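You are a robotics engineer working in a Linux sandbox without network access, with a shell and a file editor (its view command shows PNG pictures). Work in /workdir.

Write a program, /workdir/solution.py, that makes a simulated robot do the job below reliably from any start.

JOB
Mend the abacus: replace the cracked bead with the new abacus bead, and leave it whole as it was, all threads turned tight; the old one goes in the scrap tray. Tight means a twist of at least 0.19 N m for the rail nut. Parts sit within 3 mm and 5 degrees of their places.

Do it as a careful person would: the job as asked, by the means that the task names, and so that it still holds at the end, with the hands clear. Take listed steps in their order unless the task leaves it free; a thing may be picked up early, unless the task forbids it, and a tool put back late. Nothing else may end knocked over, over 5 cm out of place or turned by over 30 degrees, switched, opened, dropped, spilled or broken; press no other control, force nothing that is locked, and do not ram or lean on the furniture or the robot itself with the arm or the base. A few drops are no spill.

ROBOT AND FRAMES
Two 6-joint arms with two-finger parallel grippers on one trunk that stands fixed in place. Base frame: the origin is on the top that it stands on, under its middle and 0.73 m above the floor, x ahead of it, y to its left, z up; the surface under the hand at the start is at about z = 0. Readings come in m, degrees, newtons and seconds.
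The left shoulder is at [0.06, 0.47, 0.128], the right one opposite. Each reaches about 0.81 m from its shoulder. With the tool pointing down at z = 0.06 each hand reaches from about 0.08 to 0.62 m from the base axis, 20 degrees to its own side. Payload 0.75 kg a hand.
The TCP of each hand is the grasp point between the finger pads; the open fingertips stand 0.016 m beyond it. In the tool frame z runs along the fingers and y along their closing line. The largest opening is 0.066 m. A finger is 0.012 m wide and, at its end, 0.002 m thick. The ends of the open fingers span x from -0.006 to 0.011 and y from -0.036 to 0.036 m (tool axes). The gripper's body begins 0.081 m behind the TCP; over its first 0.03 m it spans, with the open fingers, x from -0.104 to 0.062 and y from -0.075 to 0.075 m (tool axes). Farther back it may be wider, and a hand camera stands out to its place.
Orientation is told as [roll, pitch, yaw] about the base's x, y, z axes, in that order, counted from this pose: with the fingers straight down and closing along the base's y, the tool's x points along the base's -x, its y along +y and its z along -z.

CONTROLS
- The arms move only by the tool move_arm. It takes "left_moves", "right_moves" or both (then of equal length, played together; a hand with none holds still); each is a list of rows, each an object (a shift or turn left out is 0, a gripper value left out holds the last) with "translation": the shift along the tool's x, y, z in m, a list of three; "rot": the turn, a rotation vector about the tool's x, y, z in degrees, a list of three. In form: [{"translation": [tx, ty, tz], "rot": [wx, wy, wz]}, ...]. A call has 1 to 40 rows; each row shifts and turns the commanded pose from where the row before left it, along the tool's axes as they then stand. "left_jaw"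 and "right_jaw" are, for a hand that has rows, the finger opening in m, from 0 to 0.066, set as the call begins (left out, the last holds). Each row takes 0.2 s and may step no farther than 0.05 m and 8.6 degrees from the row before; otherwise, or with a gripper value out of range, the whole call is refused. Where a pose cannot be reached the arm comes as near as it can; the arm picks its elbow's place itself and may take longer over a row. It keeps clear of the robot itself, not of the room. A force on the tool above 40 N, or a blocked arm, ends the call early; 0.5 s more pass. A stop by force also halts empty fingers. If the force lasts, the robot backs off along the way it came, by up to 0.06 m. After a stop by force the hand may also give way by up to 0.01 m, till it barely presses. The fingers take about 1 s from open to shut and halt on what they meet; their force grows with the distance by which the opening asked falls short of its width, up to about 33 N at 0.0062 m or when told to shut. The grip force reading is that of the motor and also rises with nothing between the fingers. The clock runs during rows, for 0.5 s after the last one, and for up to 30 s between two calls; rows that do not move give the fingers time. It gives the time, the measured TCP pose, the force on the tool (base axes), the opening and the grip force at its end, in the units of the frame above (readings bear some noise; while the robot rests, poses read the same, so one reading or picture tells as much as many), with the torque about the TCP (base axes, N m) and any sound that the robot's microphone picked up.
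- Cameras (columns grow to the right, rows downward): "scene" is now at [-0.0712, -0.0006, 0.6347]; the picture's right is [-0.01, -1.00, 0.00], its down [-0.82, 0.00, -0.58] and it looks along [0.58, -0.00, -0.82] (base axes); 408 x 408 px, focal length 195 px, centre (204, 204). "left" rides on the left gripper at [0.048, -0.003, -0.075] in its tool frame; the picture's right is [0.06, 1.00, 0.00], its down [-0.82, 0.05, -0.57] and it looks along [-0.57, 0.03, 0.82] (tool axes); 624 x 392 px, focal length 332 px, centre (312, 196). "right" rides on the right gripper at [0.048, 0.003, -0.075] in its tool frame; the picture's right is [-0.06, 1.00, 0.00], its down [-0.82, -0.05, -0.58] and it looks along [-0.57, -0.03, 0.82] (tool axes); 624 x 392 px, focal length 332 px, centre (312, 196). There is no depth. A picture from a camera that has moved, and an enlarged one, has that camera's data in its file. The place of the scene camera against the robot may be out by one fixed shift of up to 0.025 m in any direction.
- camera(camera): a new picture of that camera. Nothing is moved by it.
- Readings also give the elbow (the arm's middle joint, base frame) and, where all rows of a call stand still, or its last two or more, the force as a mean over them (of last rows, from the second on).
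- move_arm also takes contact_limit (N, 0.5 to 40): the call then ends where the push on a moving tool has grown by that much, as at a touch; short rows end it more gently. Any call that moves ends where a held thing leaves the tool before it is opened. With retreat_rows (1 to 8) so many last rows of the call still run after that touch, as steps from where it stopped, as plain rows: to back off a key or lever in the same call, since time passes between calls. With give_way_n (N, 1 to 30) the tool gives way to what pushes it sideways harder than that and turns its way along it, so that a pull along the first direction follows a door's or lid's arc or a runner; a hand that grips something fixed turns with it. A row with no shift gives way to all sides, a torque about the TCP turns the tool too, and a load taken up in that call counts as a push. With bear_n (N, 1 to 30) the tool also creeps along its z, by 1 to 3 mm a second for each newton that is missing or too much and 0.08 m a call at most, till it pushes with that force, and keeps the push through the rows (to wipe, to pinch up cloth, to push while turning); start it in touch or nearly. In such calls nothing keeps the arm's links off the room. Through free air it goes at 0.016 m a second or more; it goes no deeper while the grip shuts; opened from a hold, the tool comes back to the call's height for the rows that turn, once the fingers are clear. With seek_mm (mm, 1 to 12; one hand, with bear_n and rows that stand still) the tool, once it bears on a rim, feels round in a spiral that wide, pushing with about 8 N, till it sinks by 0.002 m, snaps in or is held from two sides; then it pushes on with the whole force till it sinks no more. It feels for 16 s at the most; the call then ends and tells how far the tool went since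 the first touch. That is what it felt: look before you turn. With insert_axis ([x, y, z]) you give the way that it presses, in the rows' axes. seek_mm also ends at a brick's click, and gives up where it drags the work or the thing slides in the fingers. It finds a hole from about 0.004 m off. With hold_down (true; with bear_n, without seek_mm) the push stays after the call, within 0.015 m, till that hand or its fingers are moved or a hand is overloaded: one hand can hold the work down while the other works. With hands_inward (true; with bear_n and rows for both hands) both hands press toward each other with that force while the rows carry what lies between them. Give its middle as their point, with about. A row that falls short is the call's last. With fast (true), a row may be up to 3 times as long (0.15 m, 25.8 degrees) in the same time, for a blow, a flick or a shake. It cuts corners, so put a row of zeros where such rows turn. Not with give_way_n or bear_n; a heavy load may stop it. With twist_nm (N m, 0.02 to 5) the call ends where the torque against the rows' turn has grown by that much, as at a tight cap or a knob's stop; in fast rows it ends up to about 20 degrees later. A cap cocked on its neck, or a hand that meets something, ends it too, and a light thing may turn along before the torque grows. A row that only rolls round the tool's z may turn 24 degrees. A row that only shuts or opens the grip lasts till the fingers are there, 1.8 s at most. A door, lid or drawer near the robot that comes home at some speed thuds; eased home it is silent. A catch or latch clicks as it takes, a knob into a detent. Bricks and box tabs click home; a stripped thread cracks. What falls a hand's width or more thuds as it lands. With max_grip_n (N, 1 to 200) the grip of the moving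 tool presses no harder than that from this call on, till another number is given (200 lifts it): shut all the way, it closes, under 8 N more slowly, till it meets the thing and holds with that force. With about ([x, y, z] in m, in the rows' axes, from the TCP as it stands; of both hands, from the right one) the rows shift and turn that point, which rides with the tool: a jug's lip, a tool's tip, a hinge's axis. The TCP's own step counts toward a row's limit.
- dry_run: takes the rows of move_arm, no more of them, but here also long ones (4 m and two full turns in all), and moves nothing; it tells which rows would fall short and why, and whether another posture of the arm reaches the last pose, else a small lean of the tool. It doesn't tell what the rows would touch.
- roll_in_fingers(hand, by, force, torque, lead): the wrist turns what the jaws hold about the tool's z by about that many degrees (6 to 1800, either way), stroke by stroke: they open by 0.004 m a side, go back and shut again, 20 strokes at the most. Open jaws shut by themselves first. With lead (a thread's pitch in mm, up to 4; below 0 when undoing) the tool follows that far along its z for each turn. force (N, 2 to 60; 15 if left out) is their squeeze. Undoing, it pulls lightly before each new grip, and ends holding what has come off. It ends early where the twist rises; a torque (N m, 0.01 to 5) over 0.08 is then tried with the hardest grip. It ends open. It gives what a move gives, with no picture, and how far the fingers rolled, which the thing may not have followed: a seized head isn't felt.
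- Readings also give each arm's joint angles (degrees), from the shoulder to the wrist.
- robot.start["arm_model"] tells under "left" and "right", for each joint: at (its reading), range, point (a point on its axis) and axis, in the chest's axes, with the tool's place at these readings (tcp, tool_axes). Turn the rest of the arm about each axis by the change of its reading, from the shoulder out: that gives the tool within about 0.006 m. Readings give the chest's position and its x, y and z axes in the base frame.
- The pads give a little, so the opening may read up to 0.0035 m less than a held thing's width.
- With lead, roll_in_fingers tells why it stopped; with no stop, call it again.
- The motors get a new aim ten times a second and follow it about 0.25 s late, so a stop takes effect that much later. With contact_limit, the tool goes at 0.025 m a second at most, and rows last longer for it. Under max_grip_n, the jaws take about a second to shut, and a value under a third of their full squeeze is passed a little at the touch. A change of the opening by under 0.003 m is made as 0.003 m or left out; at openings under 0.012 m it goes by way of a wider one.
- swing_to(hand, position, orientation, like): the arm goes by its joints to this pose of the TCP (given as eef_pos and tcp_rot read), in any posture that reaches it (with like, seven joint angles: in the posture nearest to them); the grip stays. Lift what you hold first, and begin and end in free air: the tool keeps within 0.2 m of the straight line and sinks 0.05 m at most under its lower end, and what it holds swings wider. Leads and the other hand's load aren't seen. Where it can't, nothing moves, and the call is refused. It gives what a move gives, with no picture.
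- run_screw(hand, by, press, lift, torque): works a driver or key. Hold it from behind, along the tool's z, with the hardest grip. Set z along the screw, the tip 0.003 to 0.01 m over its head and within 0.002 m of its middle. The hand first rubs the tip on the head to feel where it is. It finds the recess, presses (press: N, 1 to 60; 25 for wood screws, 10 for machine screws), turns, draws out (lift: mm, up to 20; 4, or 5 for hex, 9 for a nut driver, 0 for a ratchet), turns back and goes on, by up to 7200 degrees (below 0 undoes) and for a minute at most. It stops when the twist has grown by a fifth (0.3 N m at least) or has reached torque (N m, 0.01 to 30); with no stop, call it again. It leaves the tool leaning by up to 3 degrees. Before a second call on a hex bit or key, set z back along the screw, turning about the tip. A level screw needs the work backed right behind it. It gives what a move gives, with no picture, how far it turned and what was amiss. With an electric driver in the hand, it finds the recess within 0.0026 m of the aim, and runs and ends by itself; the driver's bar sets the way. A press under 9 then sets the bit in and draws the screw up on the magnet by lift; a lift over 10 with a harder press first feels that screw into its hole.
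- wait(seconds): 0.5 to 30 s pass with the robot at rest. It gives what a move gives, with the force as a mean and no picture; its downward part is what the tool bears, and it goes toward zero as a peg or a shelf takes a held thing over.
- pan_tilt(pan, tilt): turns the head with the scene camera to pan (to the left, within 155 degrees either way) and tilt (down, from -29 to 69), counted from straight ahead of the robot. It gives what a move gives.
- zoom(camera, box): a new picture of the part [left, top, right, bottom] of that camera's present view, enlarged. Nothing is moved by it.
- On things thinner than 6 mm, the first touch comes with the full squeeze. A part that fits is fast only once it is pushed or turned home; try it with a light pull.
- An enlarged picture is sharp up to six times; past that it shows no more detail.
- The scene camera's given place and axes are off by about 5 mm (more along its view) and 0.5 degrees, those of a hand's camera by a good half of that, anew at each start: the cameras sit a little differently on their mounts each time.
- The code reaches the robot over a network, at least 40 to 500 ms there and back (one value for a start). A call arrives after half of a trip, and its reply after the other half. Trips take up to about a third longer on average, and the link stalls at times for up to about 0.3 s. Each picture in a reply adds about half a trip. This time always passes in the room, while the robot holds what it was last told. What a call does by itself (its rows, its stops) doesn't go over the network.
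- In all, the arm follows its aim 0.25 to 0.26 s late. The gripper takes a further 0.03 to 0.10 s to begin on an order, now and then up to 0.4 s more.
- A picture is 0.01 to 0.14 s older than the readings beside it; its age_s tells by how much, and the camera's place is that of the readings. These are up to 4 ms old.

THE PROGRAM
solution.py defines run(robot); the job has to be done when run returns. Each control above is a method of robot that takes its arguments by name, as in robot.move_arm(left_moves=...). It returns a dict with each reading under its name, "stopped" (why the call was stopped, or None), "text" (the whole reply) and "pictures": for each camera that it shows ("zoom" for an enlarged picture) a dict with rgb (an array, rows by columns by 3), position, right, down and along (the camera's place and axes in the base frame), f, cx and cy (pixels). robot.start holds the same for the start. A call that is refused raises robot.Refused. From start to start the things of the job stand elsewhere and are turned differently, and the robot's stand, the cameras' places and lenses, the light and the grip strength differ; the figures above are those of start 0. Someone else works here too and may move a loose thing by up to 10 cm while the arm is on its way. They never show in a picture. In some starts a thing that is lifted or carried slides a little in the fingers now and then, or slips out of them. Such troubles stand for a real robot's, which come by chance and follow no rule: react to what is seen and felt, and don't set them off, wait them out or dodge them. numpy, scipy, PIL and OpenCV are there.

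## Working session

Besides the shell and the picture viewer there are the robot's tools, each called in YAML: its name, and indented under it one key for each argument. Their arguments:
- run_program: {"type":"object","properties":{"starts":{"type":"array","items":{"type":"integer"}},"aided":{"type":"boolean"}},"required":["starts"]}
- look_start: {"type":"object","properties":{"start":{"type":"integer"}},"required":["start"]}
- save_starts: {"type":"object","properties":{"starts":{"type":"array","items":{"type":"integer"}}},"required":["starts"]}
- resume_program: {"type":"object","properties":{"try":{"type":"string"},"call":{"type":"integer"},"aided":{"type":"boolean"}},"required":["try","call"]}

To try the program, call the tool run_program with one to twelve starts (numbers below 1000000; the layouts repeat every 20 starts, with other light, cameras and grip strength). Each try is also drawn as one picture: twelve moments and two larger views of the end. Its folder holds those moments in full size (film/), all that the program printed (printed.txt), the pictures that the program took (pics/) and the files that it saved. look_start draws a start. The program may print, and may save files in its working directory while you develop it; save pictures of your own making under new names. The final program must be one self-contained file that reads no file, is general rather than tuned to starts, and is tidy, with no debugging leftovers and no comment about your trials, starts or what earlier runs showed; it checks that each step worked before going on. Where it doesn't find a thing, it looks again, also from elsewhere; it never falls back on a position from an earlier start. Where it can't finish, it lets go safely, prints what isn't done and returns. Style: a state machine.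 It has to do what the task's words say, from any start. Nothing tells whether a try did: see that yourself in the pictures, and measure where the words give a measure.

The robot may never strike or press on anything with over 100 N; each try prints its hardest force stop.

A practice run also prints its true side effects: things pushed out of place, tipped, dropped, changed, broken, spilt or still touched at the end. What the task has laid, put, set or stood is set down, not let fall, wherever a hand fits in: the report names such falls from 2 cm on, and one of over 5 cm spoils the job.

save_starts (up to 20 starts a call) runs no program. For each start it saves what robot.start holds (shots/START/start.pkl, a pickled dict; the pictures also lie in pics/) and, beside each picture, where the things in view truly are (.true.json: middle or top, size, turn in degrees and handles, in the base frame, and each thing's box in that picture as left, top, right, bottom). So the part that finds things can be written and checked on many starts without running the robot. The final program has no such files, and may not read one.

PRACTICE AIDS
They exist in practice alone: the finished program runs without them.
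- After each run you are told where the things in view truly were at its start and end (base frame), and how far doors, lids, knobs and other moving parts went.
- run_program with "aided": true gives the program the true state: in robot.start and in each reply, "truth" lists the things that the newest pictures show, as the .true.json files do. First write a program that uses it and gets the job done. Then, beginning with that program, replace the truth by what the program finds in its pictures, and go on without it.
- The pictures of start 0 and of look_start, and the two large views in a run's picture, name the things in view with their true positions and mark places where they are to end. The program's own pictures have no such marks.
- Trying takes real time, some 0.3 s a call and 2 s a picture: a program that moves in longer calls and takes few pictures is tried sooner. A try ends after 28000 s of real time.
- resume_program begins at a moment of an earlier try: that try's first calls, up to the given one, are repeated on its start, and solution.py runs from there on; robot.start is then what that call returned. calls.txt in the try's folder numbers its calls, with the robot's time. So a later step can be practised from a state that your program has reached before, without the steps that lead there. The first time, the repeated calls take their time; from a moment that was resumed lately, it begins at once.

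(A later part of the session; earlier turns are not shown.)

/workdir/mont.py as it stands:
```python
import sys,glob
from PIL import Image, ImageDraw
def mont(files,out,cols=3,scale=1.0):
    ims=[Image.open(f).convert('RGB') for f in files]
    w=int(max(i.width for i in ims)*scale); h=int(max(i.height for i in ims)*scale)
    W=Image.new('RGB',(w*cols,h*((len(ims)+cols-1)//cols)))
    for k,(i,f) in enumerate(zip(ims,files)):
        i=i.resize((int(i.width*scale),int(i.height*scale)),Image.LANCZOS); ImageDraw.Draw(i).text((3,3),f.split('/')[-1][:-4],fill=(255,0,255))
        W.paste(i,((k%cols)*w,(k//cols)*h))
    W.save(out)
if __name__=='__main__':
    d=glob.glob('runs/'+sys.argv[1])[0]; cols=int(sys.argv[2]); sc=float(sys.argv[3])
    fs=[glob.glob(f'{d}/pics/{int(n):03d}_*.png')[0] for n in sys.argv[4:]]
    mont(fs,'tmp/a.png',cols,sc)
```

View /workdir/tmp/a.png

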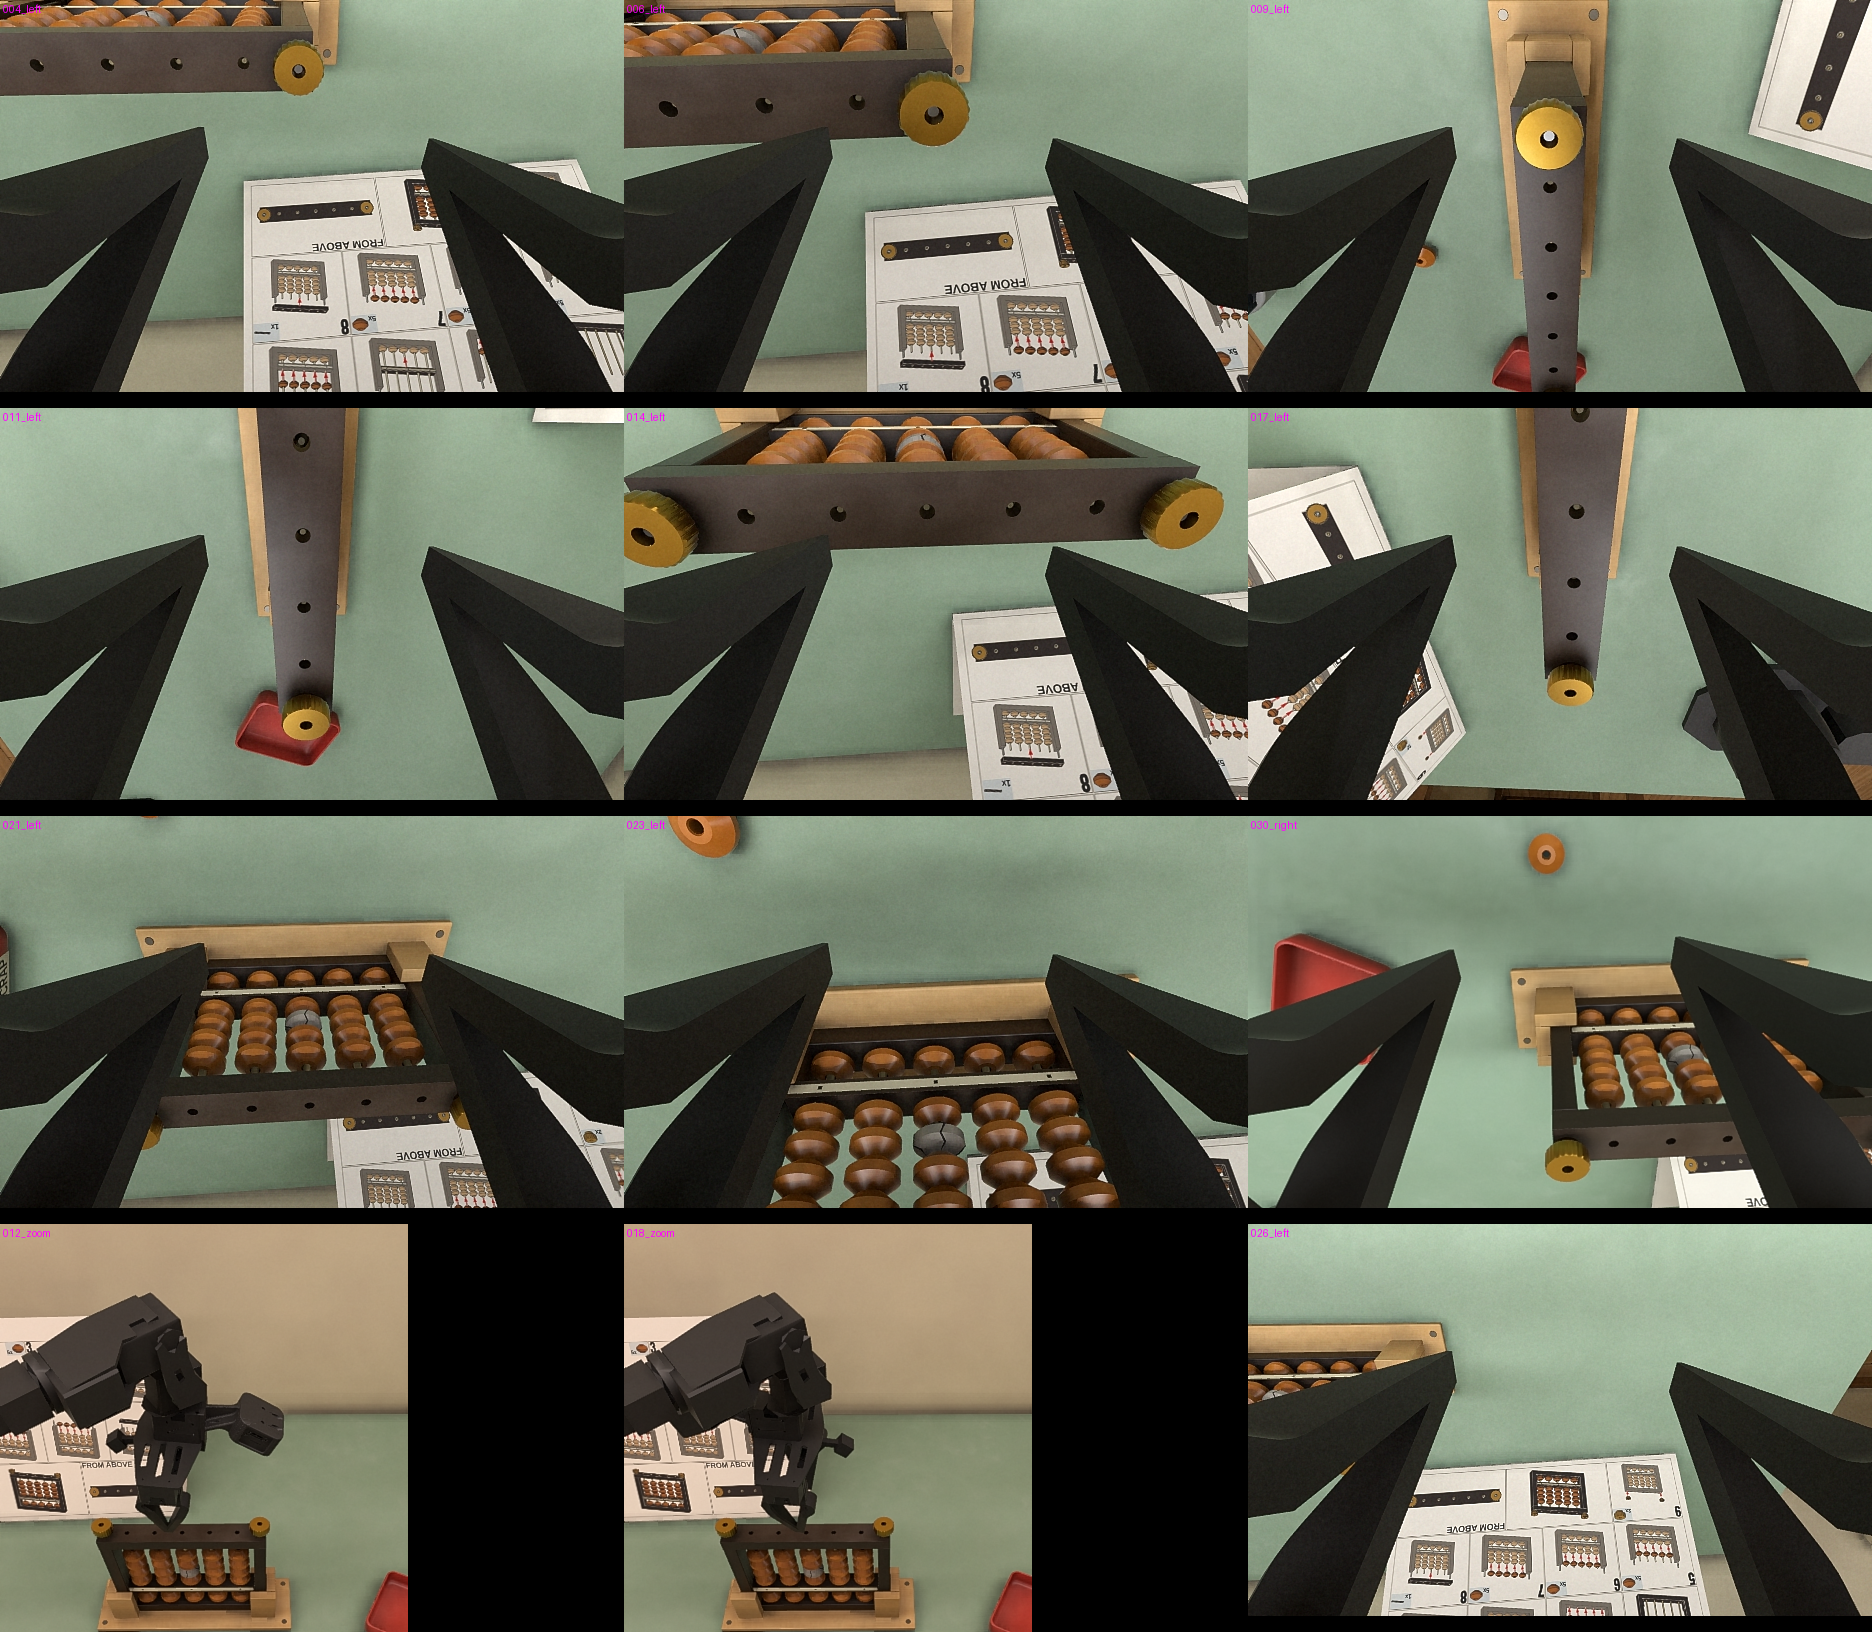

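```bash
cd /workdir; cat > tmp/f.py <<'E'
import pickle,numpy as np
from PIL import Image
from scipy.spatial.transform import Rotation as Rot
np.set_printoptions(precision=4,suppress=True,linewidth=200)
R0=np.diag([-1.,1,-1])
def pose(r,h): return np.array(r[h+'_eef_pos']), Rot.from_euler('xyz',r[h+'_tcp_rot'],degrees=True).as_matrix()@R0
W=Image.new('RGB',(640*3,200*4))
for s in range(20):
    d=pickle.load(open(f'shots/{s}/start.pkl','rb'))
    for h in ['left','right']:
        p,R=pose(d,h); c=d['pictures'][h]
        if s<4: print(s,h,R.T@(c['position']-p),R.T@c['right'],R.T@c['down'],R.T@c['along'],c['f'],d[h+'_width'])
    if s<12: W.paste(Image.fromarray(d['pictures']['left']['rgb']).crop((160,100,480,200)).resize((640,200),Image.LANCZOS),((s%3)*640,(s//3)*200))
W.save('tmp/a.png')
E
python3 tmp/f.py
```

```text
0 left [ 0.0474 -0.0027 -0.0764] [0.0606 0.9982 0.0002] [-0.817   0.0498 -0.5745] [-0.5733  0.0346  0.8185] 332.5 0.0661
0 right [ 0.0477  0.0025 -0.076 ] [-0.0597  0.9982 -0.0002] [-0.8165 -0.049  -0.5753] [-0.5742 -0.0341  0.818 ] 332.5 0.0661
1 left [ 0.0469 -0.0031 -0.0764] [0.0595 0.9982 0.0008] [-0.816   0.0491 -0.5759] [-0.5749  0.0335  0.8175] 332.5 0.066
1 right [ 0.0482  0.0022 -0.076 ] [-0.0602  0.9982  0.0006] [-0.8157 -0.0488 -0.5765] [-0.5755 -0.0352  0.817 ] 332.5 0.066
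2 left [ 0.0476 -0.0025 -0.0763] [ 0.0604  0.9982 -0.0007] [-0.8176  0.0492 -0.5739] [-0.5729  0.0352  0.819 ] 332.5 0.0659
2 right [ 0.0471  0.0029 -0.076 ] [-0.0597  0.9982 -0.0006] [-0.8173 -0.0493 -0.574 ] [-0.573  -0.0337  0.8188] 332.5 0.0659
3 left [ 0.0477 -0.0027 -0.0762] [0.0578 0.9983 0.0006] [-0.8167  0.0475 -0.5752] [-0.5743  0.0327  0.818 ] 332.5 0.0661
3 right [ 0.0472  0.0029 -0.0758] [-0.061   0.9981  0.0003] [-0.816  -0.0497 -0.5759] [-0.5749 -0.0354  0.8175] 332.5 0.0661
```

View /workdir/tmp/a.png

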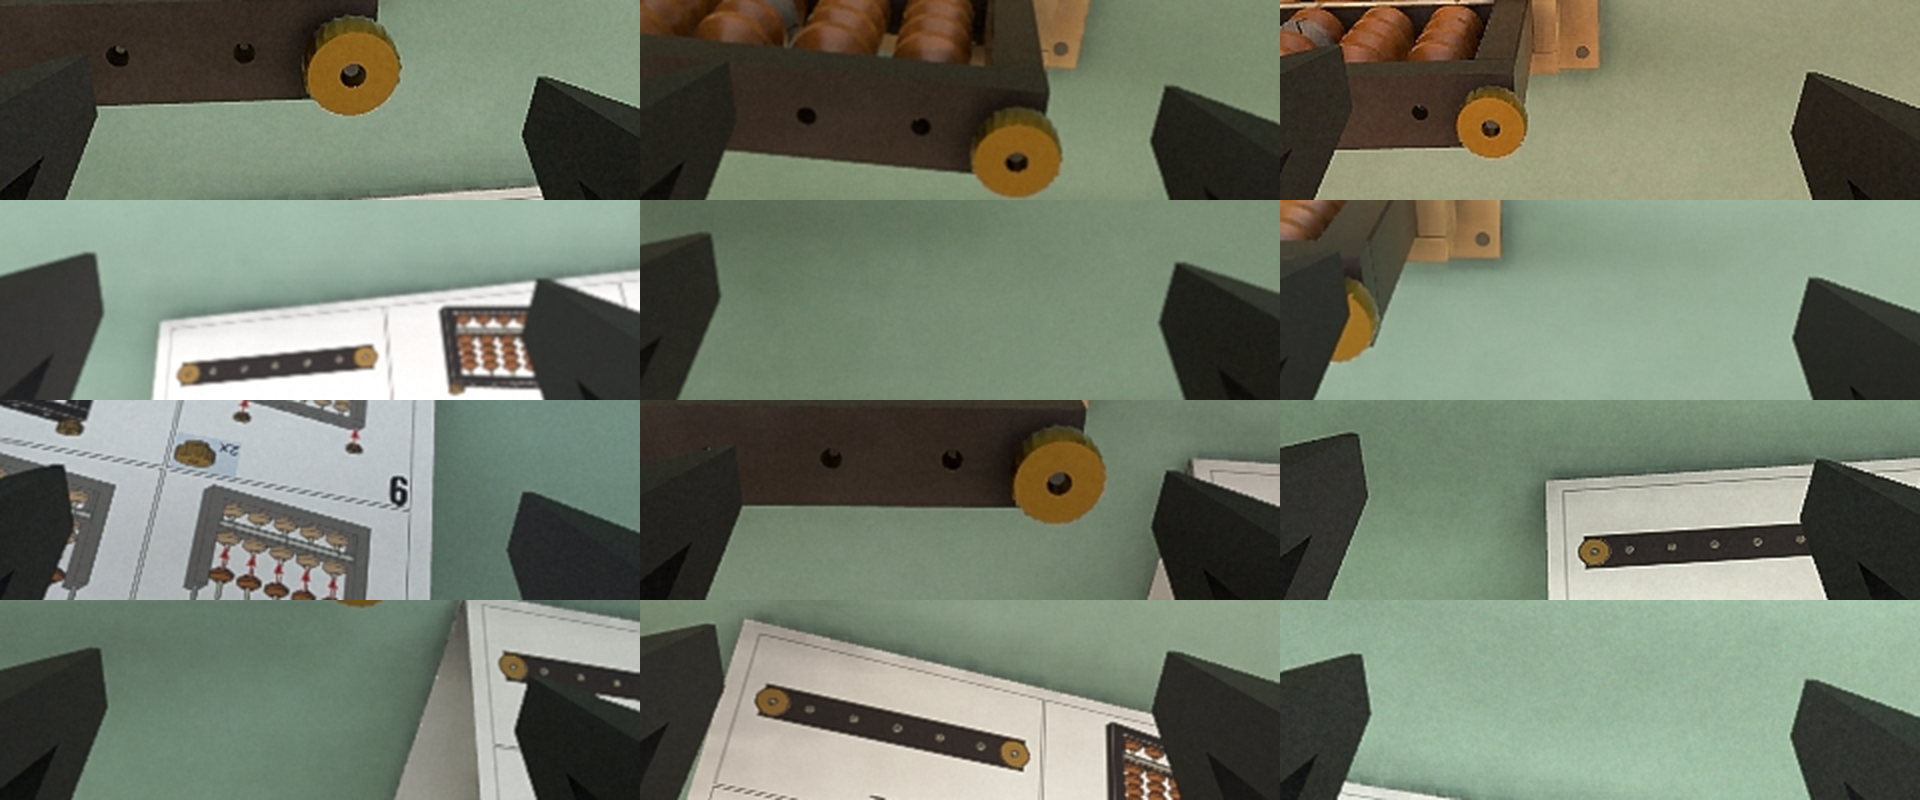

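```bash
cd /workdir
cat > solution.py <<'E'
import numpy as np, time, pickle
LOG=[]
def run(robot):
    def call(name,**k):
        r=getattr(robot,name)(**k)
        LOG.append((name,k,{a:b for a,b in r.items() if a not in('pictures','truth')},r['pictures']))
        return r
    B=[t['centre'] for t in robot.start['truth'] if t['name']=='abacus beam'][0]
    X,Y=B[:2]
    def sw(h,p,o,cam=True):
        try:
            r=call('swing_to',hand=h,position=p,orientation=o)
            if cam: call('camera',camera=h)
            return True
        except robot.Refused as e: print('refused',p,o)
    sw('right',[0.13,-0.3,0.28],[0,0,0],False)
    sw('left',[0.13,0.3,0.28],[0,0,0],False)
    sw('right',[0.13,-0.3,0.07],[0,0,0],False)
    sw('left',[0.13,0.3,0.07],[0,0,0],False)
    Z=[{'translation':[0,0,0]}]*5
    for w in (0.066,0.045,0.028,0.012,0.0):
        call('move_arm',left_moves=Z,right_moves=Z,left_jaw=w,right_jaw=w)
        call('camera',camera='left'); call('camera',camera='right')
    call('move_arm',left_moves=Z,right_moves=Z,left_jaw=0.066,right_jaw=0.066)
    sw('left',[0.13,0.3,0.28],[0,0,0],False)
    if X>0.3:
        sw('left',[X-0.1,Y+0.08,0.2],[0,0,0])
        sw('left',[X-0.1,Y+0.08,0.08],[0,-35,0])
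        call('zoom',camera='left',box=[208,100,416,230])
        call('zoom',camera='left',box=[208,230,416,360])
        sw('left',[X-0.1,Y+0.2,0.12],[0,-20,-50])
        sw('left',[X-0.05,Y+0.2,0.25],[0,0,-70])
        sw('left',[X,Y+0.17,0.22],[0,0,-90])
        sw('left',[X-0.05,Y+0.05,0.28],[0,0,0])
    pickle.dump((B,LOG),open('log.pkl','wb'))
E
```

```text
(no output)
```

run_program:
  starts: [0,3,4,6,9,12]
  aided: true

```text
start 0: the program ran to its end; ended at 33 s after 34 calls; force stops 0; side effects: none; picture: runs/005_start0/film.png
truly, at the start (base frame, m): abacus bead middle [0.338, 0.168, 0.033], turned -90.0 degrees; abacus bead middle [0.338, 0.134, 0.033], turned -90.0 degrees; abacus bead middle [0.338, 0.1, 0.033], turned -90.0 degrees; abacus bead middle [0.338, 0.066, 0.033], turned -90.0 degrees; abacus bead middle [0.338, 0.032, 0.033], turned -90.0 degrees; abacus beam middle [0.338, 0.1, 0.059], turned -90.0 degrees; abacus bead middle [0.338, 0.168, 0.074], turned -90.0 degrees; abacus bead middle [0.338, 0.168, 0.091], turned -90.0 degrees; abacus bead middle [0.338, 0.168, 0.108], turned -90.0 degrees; abacus bead middle [0.338, 0.168, 0.125], turned -90.0 degrees; abacus bead middle [0.338, 0.134, 0.074], turned -90.0 degrees; abacus bead middle [0.338, 0.134, 0.091], turned -90.0 degrees; abacus bead middle [0.338, 0.134, 0.108], turned -90.0 degrees; abacus bead middle [0.338, 0.134, 0.125], turned -90.0 degrees; abacus bead middle [0.338, 0.1, 0.074], turned -90.0 degrees; abacus bead middle [0.196, -0.002, 0.009], turned 164.0 degrees
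truly, at the end (base frame, m): abacus bead middle [0.338, 0.168, 0.033], turned -90.0 degrees; abacus bead middle [0.338, 0.134, 0.033], turned -90.0 degrees; abacus bead middle [0.338, 0.1, 0.033], turned -90.0 degrees; abacus bead middle [0.338, 0.066, 0.033], turned -90.0 degrees; abacus bead middle [0.338, 0.032, 0.033], turned -90.0 degrees; abacus beam middle [0.338, 0.1, 0.059], turned -90.0 degrees; abacus bead middle [0.338, 0.168, 0.074], turned -90.0 degrees; abacus bead middle [0.338, 0.168, 0.091], turned -90.0 degrees; abacus bead middle [0.338, 0.168, 0.108], turned -90.0 degrees; abacus bead middle [0.338, 0.168, 0.125], turned -90.0 degrees; abacus bead middle [0.338, 0.134, 0.074], turned -90.0 degrees; abacus bead middle [0.338, 0.134, 0.091], turned -90.0 degrees; abacus bead middle [0.338, 0.134, 0.108], turned -90.0 degrees; abacus bead middle [0.338, 0.134, 0.125], turned -90.0 degrees; abacus bead middle [0.338, 0.1, 0.074], turned -90.0 degrees; abacus bead middle [0.196, -0.002, 0.009], turned 164.0 degrees
refused [0.23800000000000002, 0.18, 0.08] [0, -35, 0]

start 3: the program ran to its end; ended at 24 s after 21 calls; force stops 0; side effects: none; picture: runs/005_start3/film.png
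truly, at the start (base frame, m): abacus beam middle [0.188, 0.15, 0.059], turned -90.0 degrees; abacus bead middle [0.264, 0.007, 0.009], turned 92.0 degrees; abacus rail middle [0.188, 0.15, 0.156], turned -90.0 degrees; rail nut middle [0.188, 0.246, 0.17], turned -90.0 degrees; rail nut middle [0.188, 0.054, 0.17], turned -90.0 degrees; soroban scrap top [0.255, -0.092, 0.004], turned 166.0 degrees; leaflet middle [0.51, 0.445, 0.133], turned -84.0 degrees; abacus frame middle [0.188, 0.15, 0.091], turned -90.0 degrees; polish tin middle [0.538, -0.37, 0.013], turned -90.0 degrees
truly, at the end (base frame, m): abacus bead middle [0.188, 0.184, 0.033], turned -90.0 degrees; abacus bead middle [0.188, 0.15, 0.033], turned -90.0 degrees; abacus beam middle [0.188, 0.15, 0.059], turned -90.0 degrees; abacus bead middle [0.188, 0.218, 0.074], turned -90.0 degrees; abacus bead middle [0.188, 0.218, 0.091], turned -90.0 degrees; abacus bead middle [0.188, 0.184, 0.074], turned -90.0 degrees; abacus bead middle [0.188, 0.184, 0.091], turned -90.0 degrees; abacus bead middle [0.264, 0.007, 0.009], turned 92.0 degrees; abacus rail middle [0.188, 0.15, 0.156], turned -90.0 degrees; rail nut middle [0.188, 0.246, 0.17], turned -90.0 degrees; rail nut middle [0.188, 0.054, 0.17], turned -90.0 degrees; soroban scrap top [0.255, -0.092, 0.004], turned 166.0 degrees; scrap tray middle [0.255, -0.092, 0.013], turned 166.0 degrees; abacus frame middle [0.188, 0.15, 0.091], turned -90.0 degrees; polish tin middle [0.538, -0.37, 0.013], turned -90.0 degrees

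start 4: the program ran to its end; ended at 24 s after 21 calls; force stops 0; side effects: none; picture: runs/005_start4/film.png
truly, at the start (base frame, m): abacus bead middle [0.288, 0.068, 0.033], turned -90.0 degrees; abacus bead middle [0.288, 0.034, 0.033], turned -90.0 degrees; abacus beam middle [0.288, 0.0, 0.059], turned -90.0 degrees; abacus bead middle [0.288, 0.068, 0.074], turned -90.0 degrees; abacus bead middle [0.288, 0.068, 0.091], turned -90.0 degrees; abacus bead middle [0.288, 0.068, 0.108], turned -90.0 degrees; abacus bead middle [0.288, 0.068, 0.125], turned -90.0 degrees; abacus bead middle [0.288, 0.034, 0.074], turned -90.0 degrees; abacus bead middle [0.288, 0.034, 0.091], turned -90.0 degrees; abacus bead middle [0.288, 0.034, 0.108], turned -90.0 degrees; abacus bead middle [0.288, 0.034, 0.125], turned -90.0 degrees; abacus bead middle [0.288, 0.0, 0.074], turned -90.0 degrees; abacus bead middle [0.13, -0.023, 0.009], turned -77.0 degrees; abacus bead middle [0.288, 0.0, 0.108], turned -90.0 degrees; abacus bead middle [0.288, 0.0, 0.125], turned -90.0 degrees; abacus bead middle [0.288, -0.034, 0.074], turned -90.0 degrees
truly, at the end (base frame, m): abacus beam middle [0.288, 0.0, 0.059], turned -90.0 degrees; abacus bead middle [0.13, -0.023, 0.009], turned -77.0 degrees; abacus rail middle [0.288, 0.0, 0.156], turned -90.0 degrees; rail nut middle [0.288, 0.096, 0.17], turned -90.0 degrees; rail nut middle [0.288, -0.096, 0.17], turned -90.0 degrees; soroban scrap top [0.379, -0.186, 0.004], turned 13.0 degrees; scrap tray middle [0.379, -0.186, 0.013], turned 13.0 degrees; abacus frame middle [0.288, 0.0, 0.091], turned -90.0 degrees

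start 6: the program ran to its end; ended at 22 s after 21 calls; force stops 0; side effects: none; picture: runs/005_start6/film.png
truly, at the start (base frame, m): abacus beam middle [0.238, 0.1, 0.059], turned -90.0 degrees; abacus bead middle [0.238, 0.168, 0.125], turned -90.0 degrees; abacus bead middle [0.238, 0.1, 0.125], turned -90.0 degrees; abacus bead middle [0.238, 0.066, 0.125], turned -90.0 degrees; abacus rail middle [0.238, 0.1, 0.156], turned -90.0 degrees; rail nut middle [0.238, 0.196, 0.17], turned -90.0 degrees; rail nut middle [0.238, 0.004, 0.17], turned -90.0 degrees; soroban scrap top [0.274, -0.142, 0.004], turned -155.0 degrees; abacus frame middle [0.238, 0.1, 0.091], turned -90.0 degrees; leaflet middle [0.499, 0.278, 0.133], turned -98.0 degrees; scrap tray middle [0.274, -0.142, 0.013], turned -155.0 degrees
truly, at the end (base frame, m): abacus beam middle [0.238, 0.1, 0.059], turned -90.0 degrees; abacus bead middle [0.238, 0.168, 0.125], turned -90.0 degrees; abacus bead middle [0.238, 0.1, 0.125], turned -90.0 degrees; abacus bead middle [0.238, 0.066, 0.125], turned -90.0 degrees; abacus rail middle [0.238, 0.1, 0.156], turned -90.0 degrees; rail nut middle [0.238, 0.196, 0.17], turned -90.0 degrees; rail nut middle [0.238, 0.004, 0.17], turned -90.0 degrees; soroban scrap top [0.274, -0.142, 0.004], turned -155.0 degrees; scrap tray middle [0.274, -0.142, 0.013], turned -155.0 degrees; abacus frame middle [0.238, 0.1, 0.091], turned -90.0 degrees; leaflet middle [0.499, 0.278, 0.133], turned -98.0 degrees

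start 9: the program ran to its end; ended at 27 s after 21 calls; force stops 0; side effects: none; picture: runs/005_start9/film.png
truly, at the start (base frame, m): abacus bead middle [0.288, 0.068, 0.033], turned -90.0 degrees; abacus bead middle [0.288, 0.034, 0.033], turned -90.0 degrees; abacus bead middle [0.288, 0.0, 0.033], turned -90.0 degrees; abacus bead middle [0.288, -0.034, 0.033], turned -90.0 degrees; abacus bead middle [0.288, -0.068, 0.033], turned -90.0 degrees; abacus beam middle [0.288, 0.0, 0.059], turned -90.0 degrees; abacus bead middle [0.288, 0.068, 0.074], turned -90.0 degrees; abacus bead middle [0.288, 0.068, 0.091], turned -90.0 degrees; abacus bead middle [0.288, 0.068, 0.108], turned -90.0 degrees; abacus bead middle [0.288, 0.068, 0.125], turned -90.0 degrees; abacus bead middle [0.288, 0.034, 0.074], turned -90.0 degrees; abacus bead middle [0.288, 0.034, 0.091], turned -90.0 degrees; abacus bead middle [0.288, 0.034, 0.108], turned -90.0 degrees; abacus bead middle [0.288, 0.034, 0.125], turned -90.0 degrees; abacus bead middle [0.288, 0.0, 0.074], turned -90.0 degrees; abacus bead middle [0.37, -0.146, 0.009], turned 126.0 degrees
truly, at the end (base frame, m): abacus beam middle [0.288, 0.0, 0.059], turned -90.0 degrees; abacus bead middle [0.288, 0.068, 0.125], turned -90.0 degrees; abacus bead middle [0.288, 0.034, 0.108], turned -90.0 degrees; abacus bead middle [0.288, 0.034, 0.125], turned -90.0 degrees; abacus bead middle [0.37, -0.146, 0.009], turned 126.0 degrees; abacus bead middle [0.288, 0.0, 0.125], turned -90.0 degrees; abacus bead middle [0.288, -0.034, 0.125], turned -90.0 degrees; abacus bead middle [0.288, -0.068, 0.125], turned -90.0 degrees; abacus rail middle [0.288, 0.0, 0.156], turned -90.0 degrees; rail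 nut middle [0.288, 0.096, 0.17], turned -90.0 degrees; rail nut middle [0.288, -0.096, 0.17], turned -90.0 degrees; soroban scrap top [0.283, -0.28, 0.004], turned -73.0 degrees; scrap tray middle [0.283, -0.28, 0.013], turned -73.0 degrees; abacus frame middle [0.288, 0.0, 0.091], turned -90.0 degrees; leaflet middle [0.488, 0.373, 0.133], turned -100.0 degrees

start 12: the program ran to its end; ended at 29 s after 21 calls; force stops 0; side effects: none; picture: runs/005_start12/film.png
truly, at the start (base frame, m): abacus beam middle [0.238, 0.05, 0.059], turned -90.0 degrees; abacus bead middle [0.238, 0.118, 0.125], turned -90.0 degrees; abacus bead middle [0.238, 0.084, 0.125], turned -90.0 degrees; abacus bead middle [0.14, -0.198, 0.009], turned -6.0 degrees; abacus bead middle [0.238, 0.05, 0.125], turned -90.0 degrees; abacus bead middle [0.238, 0.016, 0.125], turned -90.0 degrees; abacus bead middle [0.238, -0.018, 0.125], turned -90.0 degrees; abacus rail middle [0.238, 0.05, 0.156], turned -90.0 degrees; rail nut middle [0.238, 0.146, 0.17], turned -90.0 degrees; rail nut middle [0.238, -0.046, 0.17], turned -90.0 degrees; soroban scrap top [0.302, -0.162, 0.004], turned -74.0 degrees; abacus frame middle [0.238, 0.05, 0.091], turned -90.0 degrees; scrap tray middle [0.302, -0.162, 0.013], turned -74.0 degrees; leaflet middle [0.546, 0.211, 0.133], turned -87.0 degrees
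truly, at the end (base frame, m): abacus bead middle [0.238, 0.118, 0.033], turned -90.0 degrees; abacus beam middle [0.238, 0.05, 0.059], turned -90.0 degrees; abacus bead middle [0.238, 0.118, 0.125], turned -90.0 degrees; abacus bead middle [0.238, 0.084, 0.125], turned -90.0 degrees; abacus bead middle [0.14, -0.198, 0.009], turned -6.0 degrees; abacus bead middle [0.238, 0.05, 0.125], turned -90.0 degrees; abacus bead middle [0.238, 0.016, 0.125], turned -90.0 degrees; abacus bead middle [0.238, -0.018, 0.125], turned -90.0 degrees; abacus rail middle [0.238, 0.05, 0.156], turned -90.0 degrees; rail nut middle [0.238, 0.146, 0.17], turned -90.0 degrees; rail nut middle [0.238, -0.046, 0.17], turned -90.0 degrees; soroban scrap top [0.302, -0.162, 0.004], turned -74.0 degrees; scrap tray middle [0.302, -0.162, 0.013], turned -74.0 degrees; abacus frame middle [0.238, 0.05, 0.091], turned -90.0 degrees
```

```bash
cd /workdir; ls runs/005_start0/ runs/005_start0/pics/*.png | xargs -n1 basename | tr '\n' ' '; python3 - <<'E'
import glob
from mont import mont
fs=sorted(glob.glob('runs/005_start0/pics/*.png'))[3:]
mont([fs[i] for i in (0,4,8)]+fs[10:],'tmp/a.png',3,1.0)
E
```

```text
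000_left.png 000_right.png 000_scene.png 007_left.png 008_right.png 011_left.png 012_right.png 014_left.png 015_right.png 017_left.png 019_right.png 021_left.png 022_right.png 027_left.png 029_zoom.png 030_zoom.png 033_left.png 035_left.png 037_left.png 040_left.png : calls.txt film film.png log.pkl pics printed.txt solution.py 
```

View /workdir/tmp/a.png

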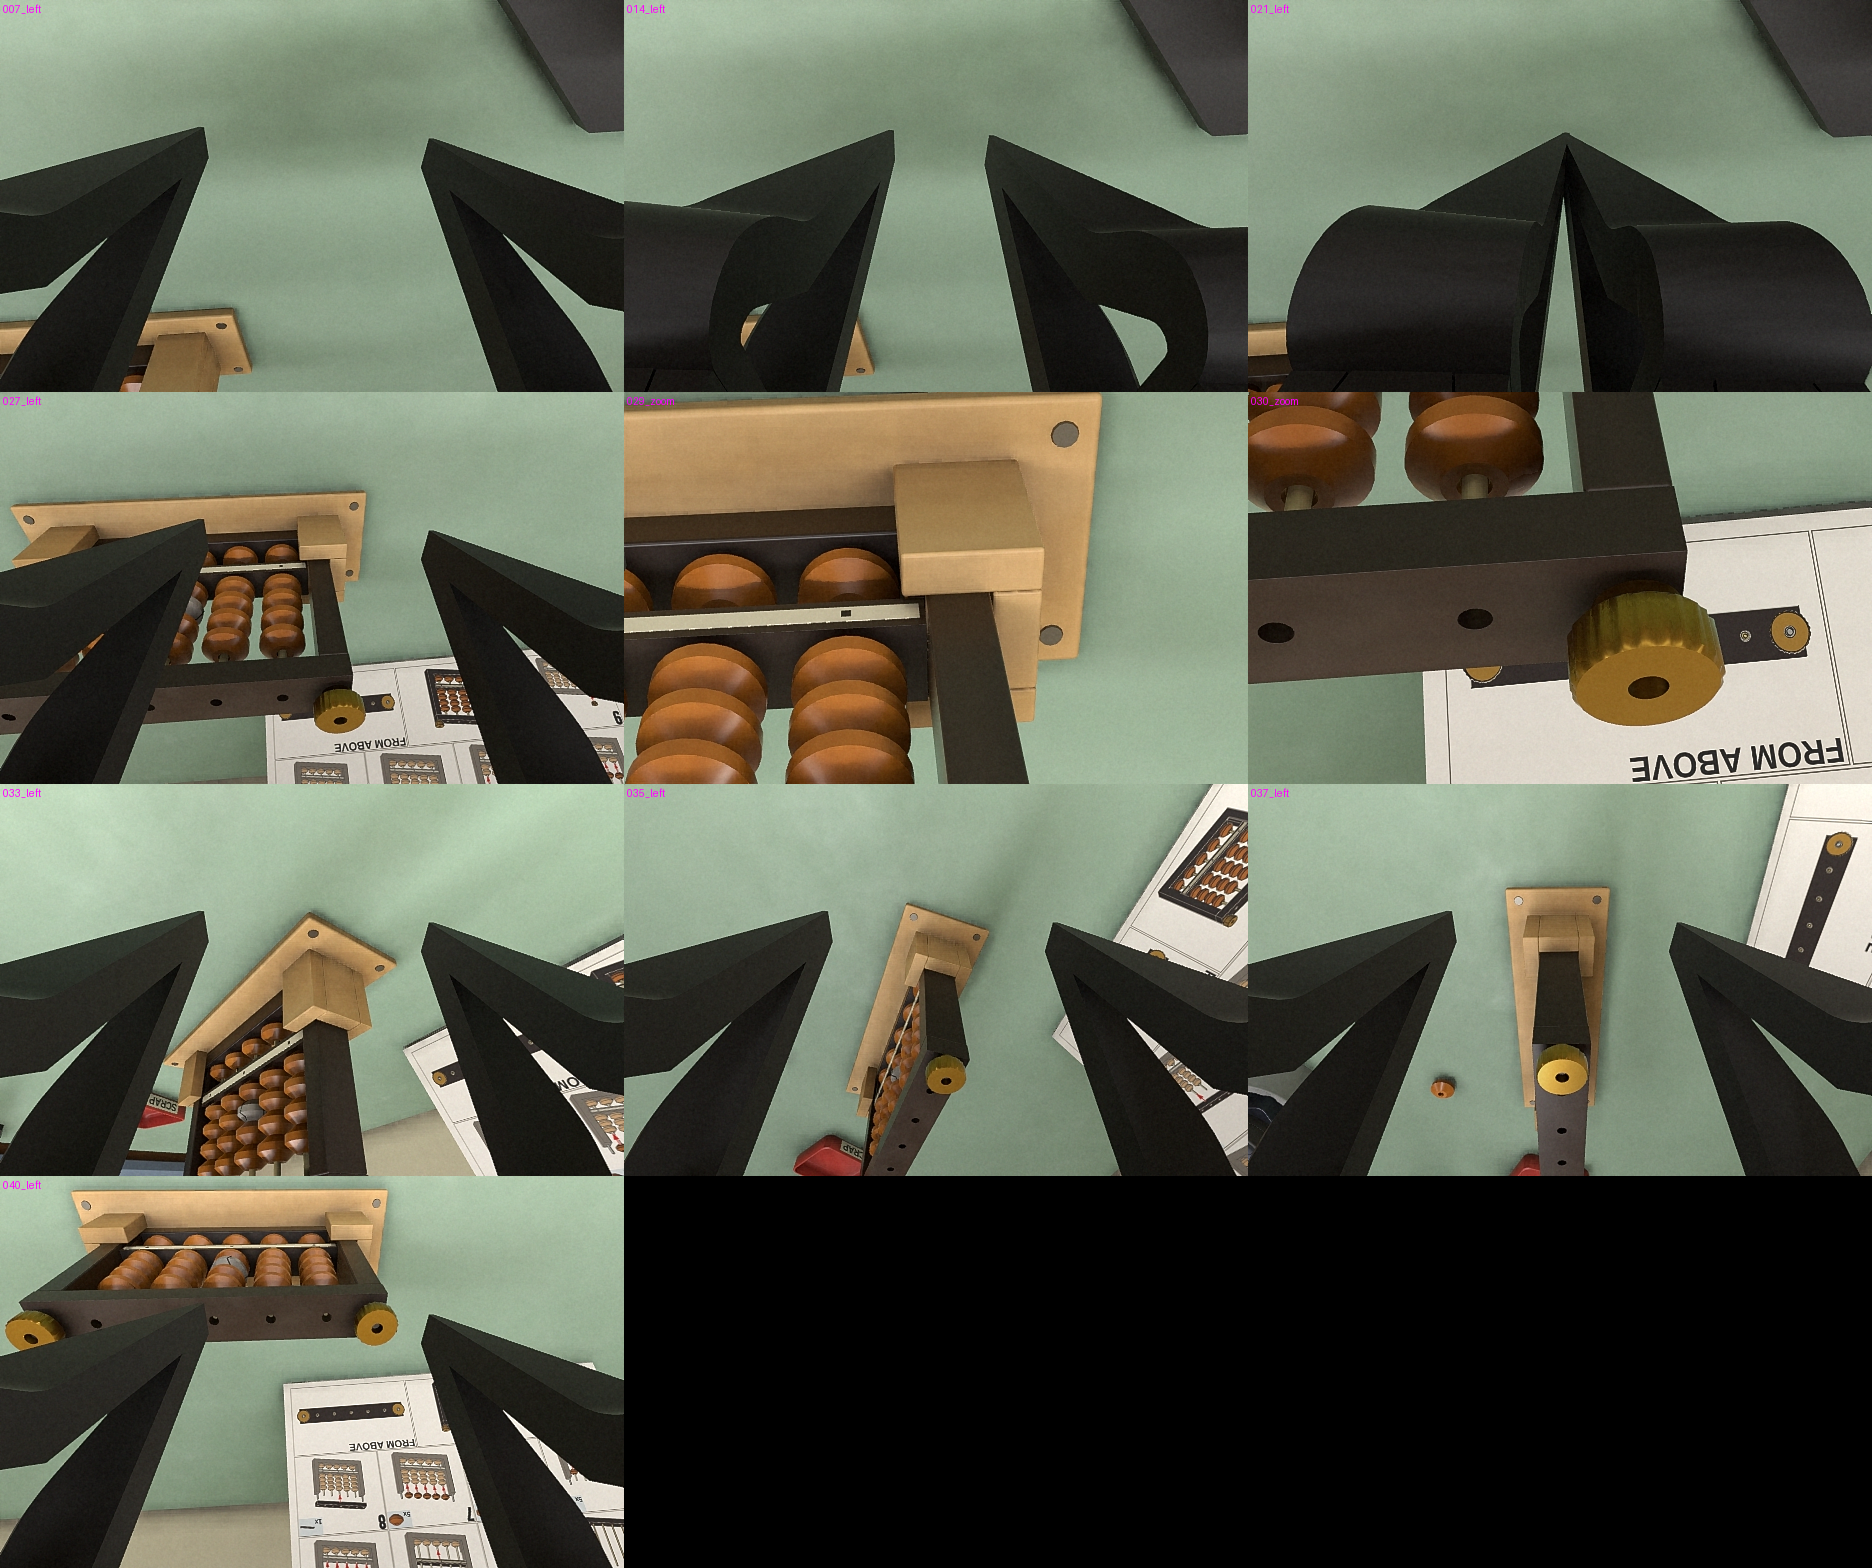

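```bash
cd /workdir; cat > tmp/k.py <<'E'
import pickle,numpy as np,glob
from scipy.spatial.transform import Rotation as Rot
np.set_printoptions(precision=2,suppress=True,linewidth=200)
R0=np.diag([-1.,1,-1])
def pose(r,h): return np.array(r[h+'_eef_pos']), Rot.from_euler('xyz',r[h+'_tcp_rot'],degrees=True).as_matrix()@R0
J=[0,1,3,4,5,6]
def fk(m,q,chest):
    p=np.array(m['tcp']); R=np.array(m['tool_axes']).T
    for k in range(5,-1,-1):
        j=J[k]; Q=Rot.from_rotvec(np.array(m['axis'][j])*np.radians(q[k]-m['at'][j])).as_matrix(); o=np.array(m['point'][j])
        p=o+Q@(p-o); R=Q@R
    return p+chest,R
def ik(m,p,R,q,chest):
    q=np.array(q,float)
    for it in range(20):
        def e(q):
            a,A=fk(m,q,chest); return np.r_[p-a,Rot.from_matrix(R@A.T).as_rotvec()]
        e0=e(q); Jm=np.array([(e(q+0.01*np.eye(6)[k])-e0)/0.01 for k in range(6)]).T
        q-=np.linalg.solve(Jm,e0)
    return q
for s in (0,4,3):
    st=pickle.load(open(f'shots/{s}/start.pkl','rb'))
    B,L=pickle.load(open(f'runs/004_start{s}/log.pkl','rb'))
    for n,k,r,pc in L:
        if n=='swing_to':
            h=k['hand']; m=st['arm_model'][h]; q=np.array(r[h+'_joint angles'])[J]; ch=np.array(st['chest position'])
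            p,R=fk(m,q,ch); a,A=pose(r,h)
            qc=ik(m,np.array(k['position']),Rot.from_euler('xyz',k['orientation'],degrees=True).as_matrix()@R0,q,ch)
            qr=ik(m,a,A,q,ch)
            print(s,h,q,'fk err',(p-a)*1000,np.degrees(Rot.from_matrix(R@A.T).as_rotvec()),'cmd-q',qc-qr)
E
python3 tmp/k.py
```

```text
0 right [ 50.9 -24.6 104.7   0.1 100.8  50.5] fk err [-0.06  0.35  0.05] [ 0.07 -0.    0.07] cmd-q [-0.33 -0.78  0.06 -0.02 -0.2  -0.03]
0 left [ 44.7   7.4  72.3   0.1 101.4  44.7] fk err [ 0.14  0.04 -0.33] [0.01 0.01 0.03] cmd-q [-0.11 -0.18 -1.33 -0.07  0.44 -0.12]
0 left [44.7  7.5 83.1  0.1 91.1 44.5] fk err [ 0.33  0.06 -0.42] [ 0.03  0.04 -0.04] cmd-q [-0.14 -1.47  0.05 -0.06 -0.2  -0.03]
0 left [ 44.7   7.3  83.5  -0.1  91.  -45.1] fk err [ 0.49  0.05 -0.32] [ 0.01  0.01 -0.07] cmd-q [-0.12 -1.29 -0.35  0.07 -0.13 -0.43]
0 left [ 53.   22.   62.1  -0.1  97.5 -37.3] fk err [ 0.36  0.34 -0.68] [ 0.1  -0.01 -0.06] cmd-q [ 0.09 -0.46 -1.1   0.01  0.06  0.28]
0 left [53.  22.1 61.9  0.2 97.5 52.7] fk err [ 0.24 -0.01 -0.85] [0.08 0.02 0.03] cmd-q [ 0.09 -0.5  -0.96 -0.19  0.06  0.37]
0 left [ 53.   22.1  61.8   0.1  97.4 142.9] fk err [ 0.03  0.15 -0.25] [0.03 0.06 0.03] cmd-q [ 0.06 -0.61 -0.81 -0.04  0.14  0.15]
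0 left [66.6 10.  80.1  0.2 91.8 67. ] fk err [ 0.1   0.15 -0.34] [ 0.08 -0.02 -0.05] cmd-q [ 0.3  -1.62 -0.07 -0.21 -0.13 -0.19]
0 left [66.6 11.6 96.3  0.2 72.7 66.9] fk err [ 0.21 -0.25 -0.01] [-0.01 -0.04  0.01] cmd-q [ 0.29 -0.4   0.14 -0.18 -0.36 -0.05]
0 left [ 40.8 -30.3 104.7   0.3 106.2  40.8] fk err [0.11 0.04 0.13] [-0.02 -0.   -0.04] cmd-q [-0.19 -0.72  0.03 -0.25  0.11 -0.26]
0 right [ 71.3  31.4  48.5   0.1 101.7  71.2] fk err [ 0.54 -0.37  0.02] [ 0.03 -0.04 -0.04] cmd-q [ 0.22 -0.48 -0.97 -0.09 -0.16  0.31]
4 right [ 50.8 -24.7 104.8   0.1 100.4  50.5] fk err [ 0.16 -0.3  -0.21] [-0.02 -0.06 -0.03] cmd-q [-0.29 -0.66  0.01 -0.12  0.16 -0.01]
4 left [ 58.7  20.1  55.1   0.2 106.8  58.7] fk err [ 0.   -0.49 -0.35] [0.01 0.06 0.01] cmd-q [-0.08 -1.77  0.04 -0.11 -0.21 -0.09]
4 left [58.7 17.6 69.5  0.2 94.8 58.7] fk err [ 0.12 -0.2   0.48] [-0.08 -0.09 -0.05] cmd-q [-0.07 -1.85  0.03 -0.2  -0.17 -0.17]
4 left [ 58.7  17.4  69.9  -0.1  94.7 -30.9] fk err [-0.21 -0.14 -0.34] [0.03 0.04 0.05] cmd-q [-0.05 -1.58 -0.32  0.1  -0.03 -0.46]
4 left [ 64.   42.7  26.4  -0.2 112.6 -26.2] fk err [ 0.24 -0.04 -0.28] [ 0.07 -0.02  0.02] cmd-q [ 0.11 -0.8  -0.42  0.13 -0.39  0.26]
4 left [ 64.   42.8  26.4   0.2 112.4  63.5] fk err [-0.06 -0.23 -0.61] [ 0.05  0.03 -0.02] cmd-q [ 0.12 -0.98 -0.2  -0.15 -0.34  0.58]
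4 left [ 64.   43.   26.6   0.  111.8 153.7] fk err [ 0.39 -0.12 -0.36] [0.   0.02 0.04] cmd-q [ 0.08 -1.25 -0.33  0.04  0.14  0.38]
4 left [ 40.8 -30.4 104.8   0.2 106.4  41.1] fk err [-0.03 -0.11 -0.09] [-0.12 -0.02 -0.  ] cmd-q [-0.32 -0.68  0.02 -0.09 -0.19 -0.64]
4 right [58.4 15.9 73.   0.1 92.7 58.4] fk err [ 0.02 -0.26 -0.45] [-0.01  0.07  0.04] cmd-q [ 0.19 -0.21 -1.27 -0.   -0.04  0.1 ]
4 right [ 58.4  16.2  72.6   0.1  92.9 -31. ] fk err [ 0.24 -0.05 -0.05] [ 0.05  0.06 -0.03] cmd-q [ 0.18 -0.48 -1.   -0.05 -0.19 -0.43]
4 right [73.6  7.3 85.3  0.1 89.1 73.2] fk err [-0.16 -0.42  0.27] [0.01 0.04 0.04] cmd-q [ 0.28 -1.59  0.07 -0.02 -0.15  0.58]
3 right [ 50.1 -24.7 104.9   0.1 100.6  50. ] fk err [-0.02  0.33  0.31] [ 0.05  0.04 -0.03] cmd-q [ 0.41 -0.61 -0.23  0.    0.05  0.52]
3 left [ 59.8 -17.6  99.1   0.3  99.4  59.7] fk err [-0.25  0.03 -0.09] [-0.07  0.07  0.01] cmd-q [ 0.41 -0.82  0.08 -0.17 -0.17  0.49]
3 left [ 60.  -18.3 110.2   0.2  89.   59.9] fk err [-0.34  0.16  0.27] [-0.01 -0.02 -0.04] cmd-q [ 0.29 -0.87  0.1  -0.17 -0.14  0.3 ]
3 left [ 60.3 -18.4 110.5  -0.2  88.8 -29.2] fk err [-0.1  -0.19  0.06] [-0.06 -0.03 -0.05] cmd-q [-0.   -0.71 -0.22  0.18 -0.01 -0.61]
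3 left [ 67.8  -2.7  95.2   0.   88.9 -22.2] fk err [0.29 0.   0.02] [-0.04  0.03  0.05] cmd-q [ 0.33 -0.1  -1.29  0.03 -0.    0.32]
3 left [68.  -2.3 94.8  0.1 88.9 67.7] fk err [-0.03 -0.07 -0.3 ] [ 0.07  0.08 -0.04] cmd-q [ 0.17 -0.44 -0.89 -0.01  0.04  0.37]
3 left [ 68.   -2.3  94.8   0.1  88.8 157.7] fk err [ 0.04  0.12 -0.51] [0.02 0.09 0.05] cmd-q [ 0.14 -0.51 -0.78 -0.01 -0.01  0.44]
3 left [ 72.6  15.5  73.5   0.   92.4 -16.8] fk err [ 0.35 -0.39  0.15] [-0.1   0.01  0.05] cmd-q [ 0.25 -0.38 -1.07  0.02 -0.01 -0.35]
3 left [ 40.5 -30.5 104.7   0.1 106.1  39.8] fk err [ 0.15 -0.07  0.18] [ 0.02 -0.05 -0.08] cmd-q [ 0.12 -0.49  0.02 -0.12  0.18  0.68]
```

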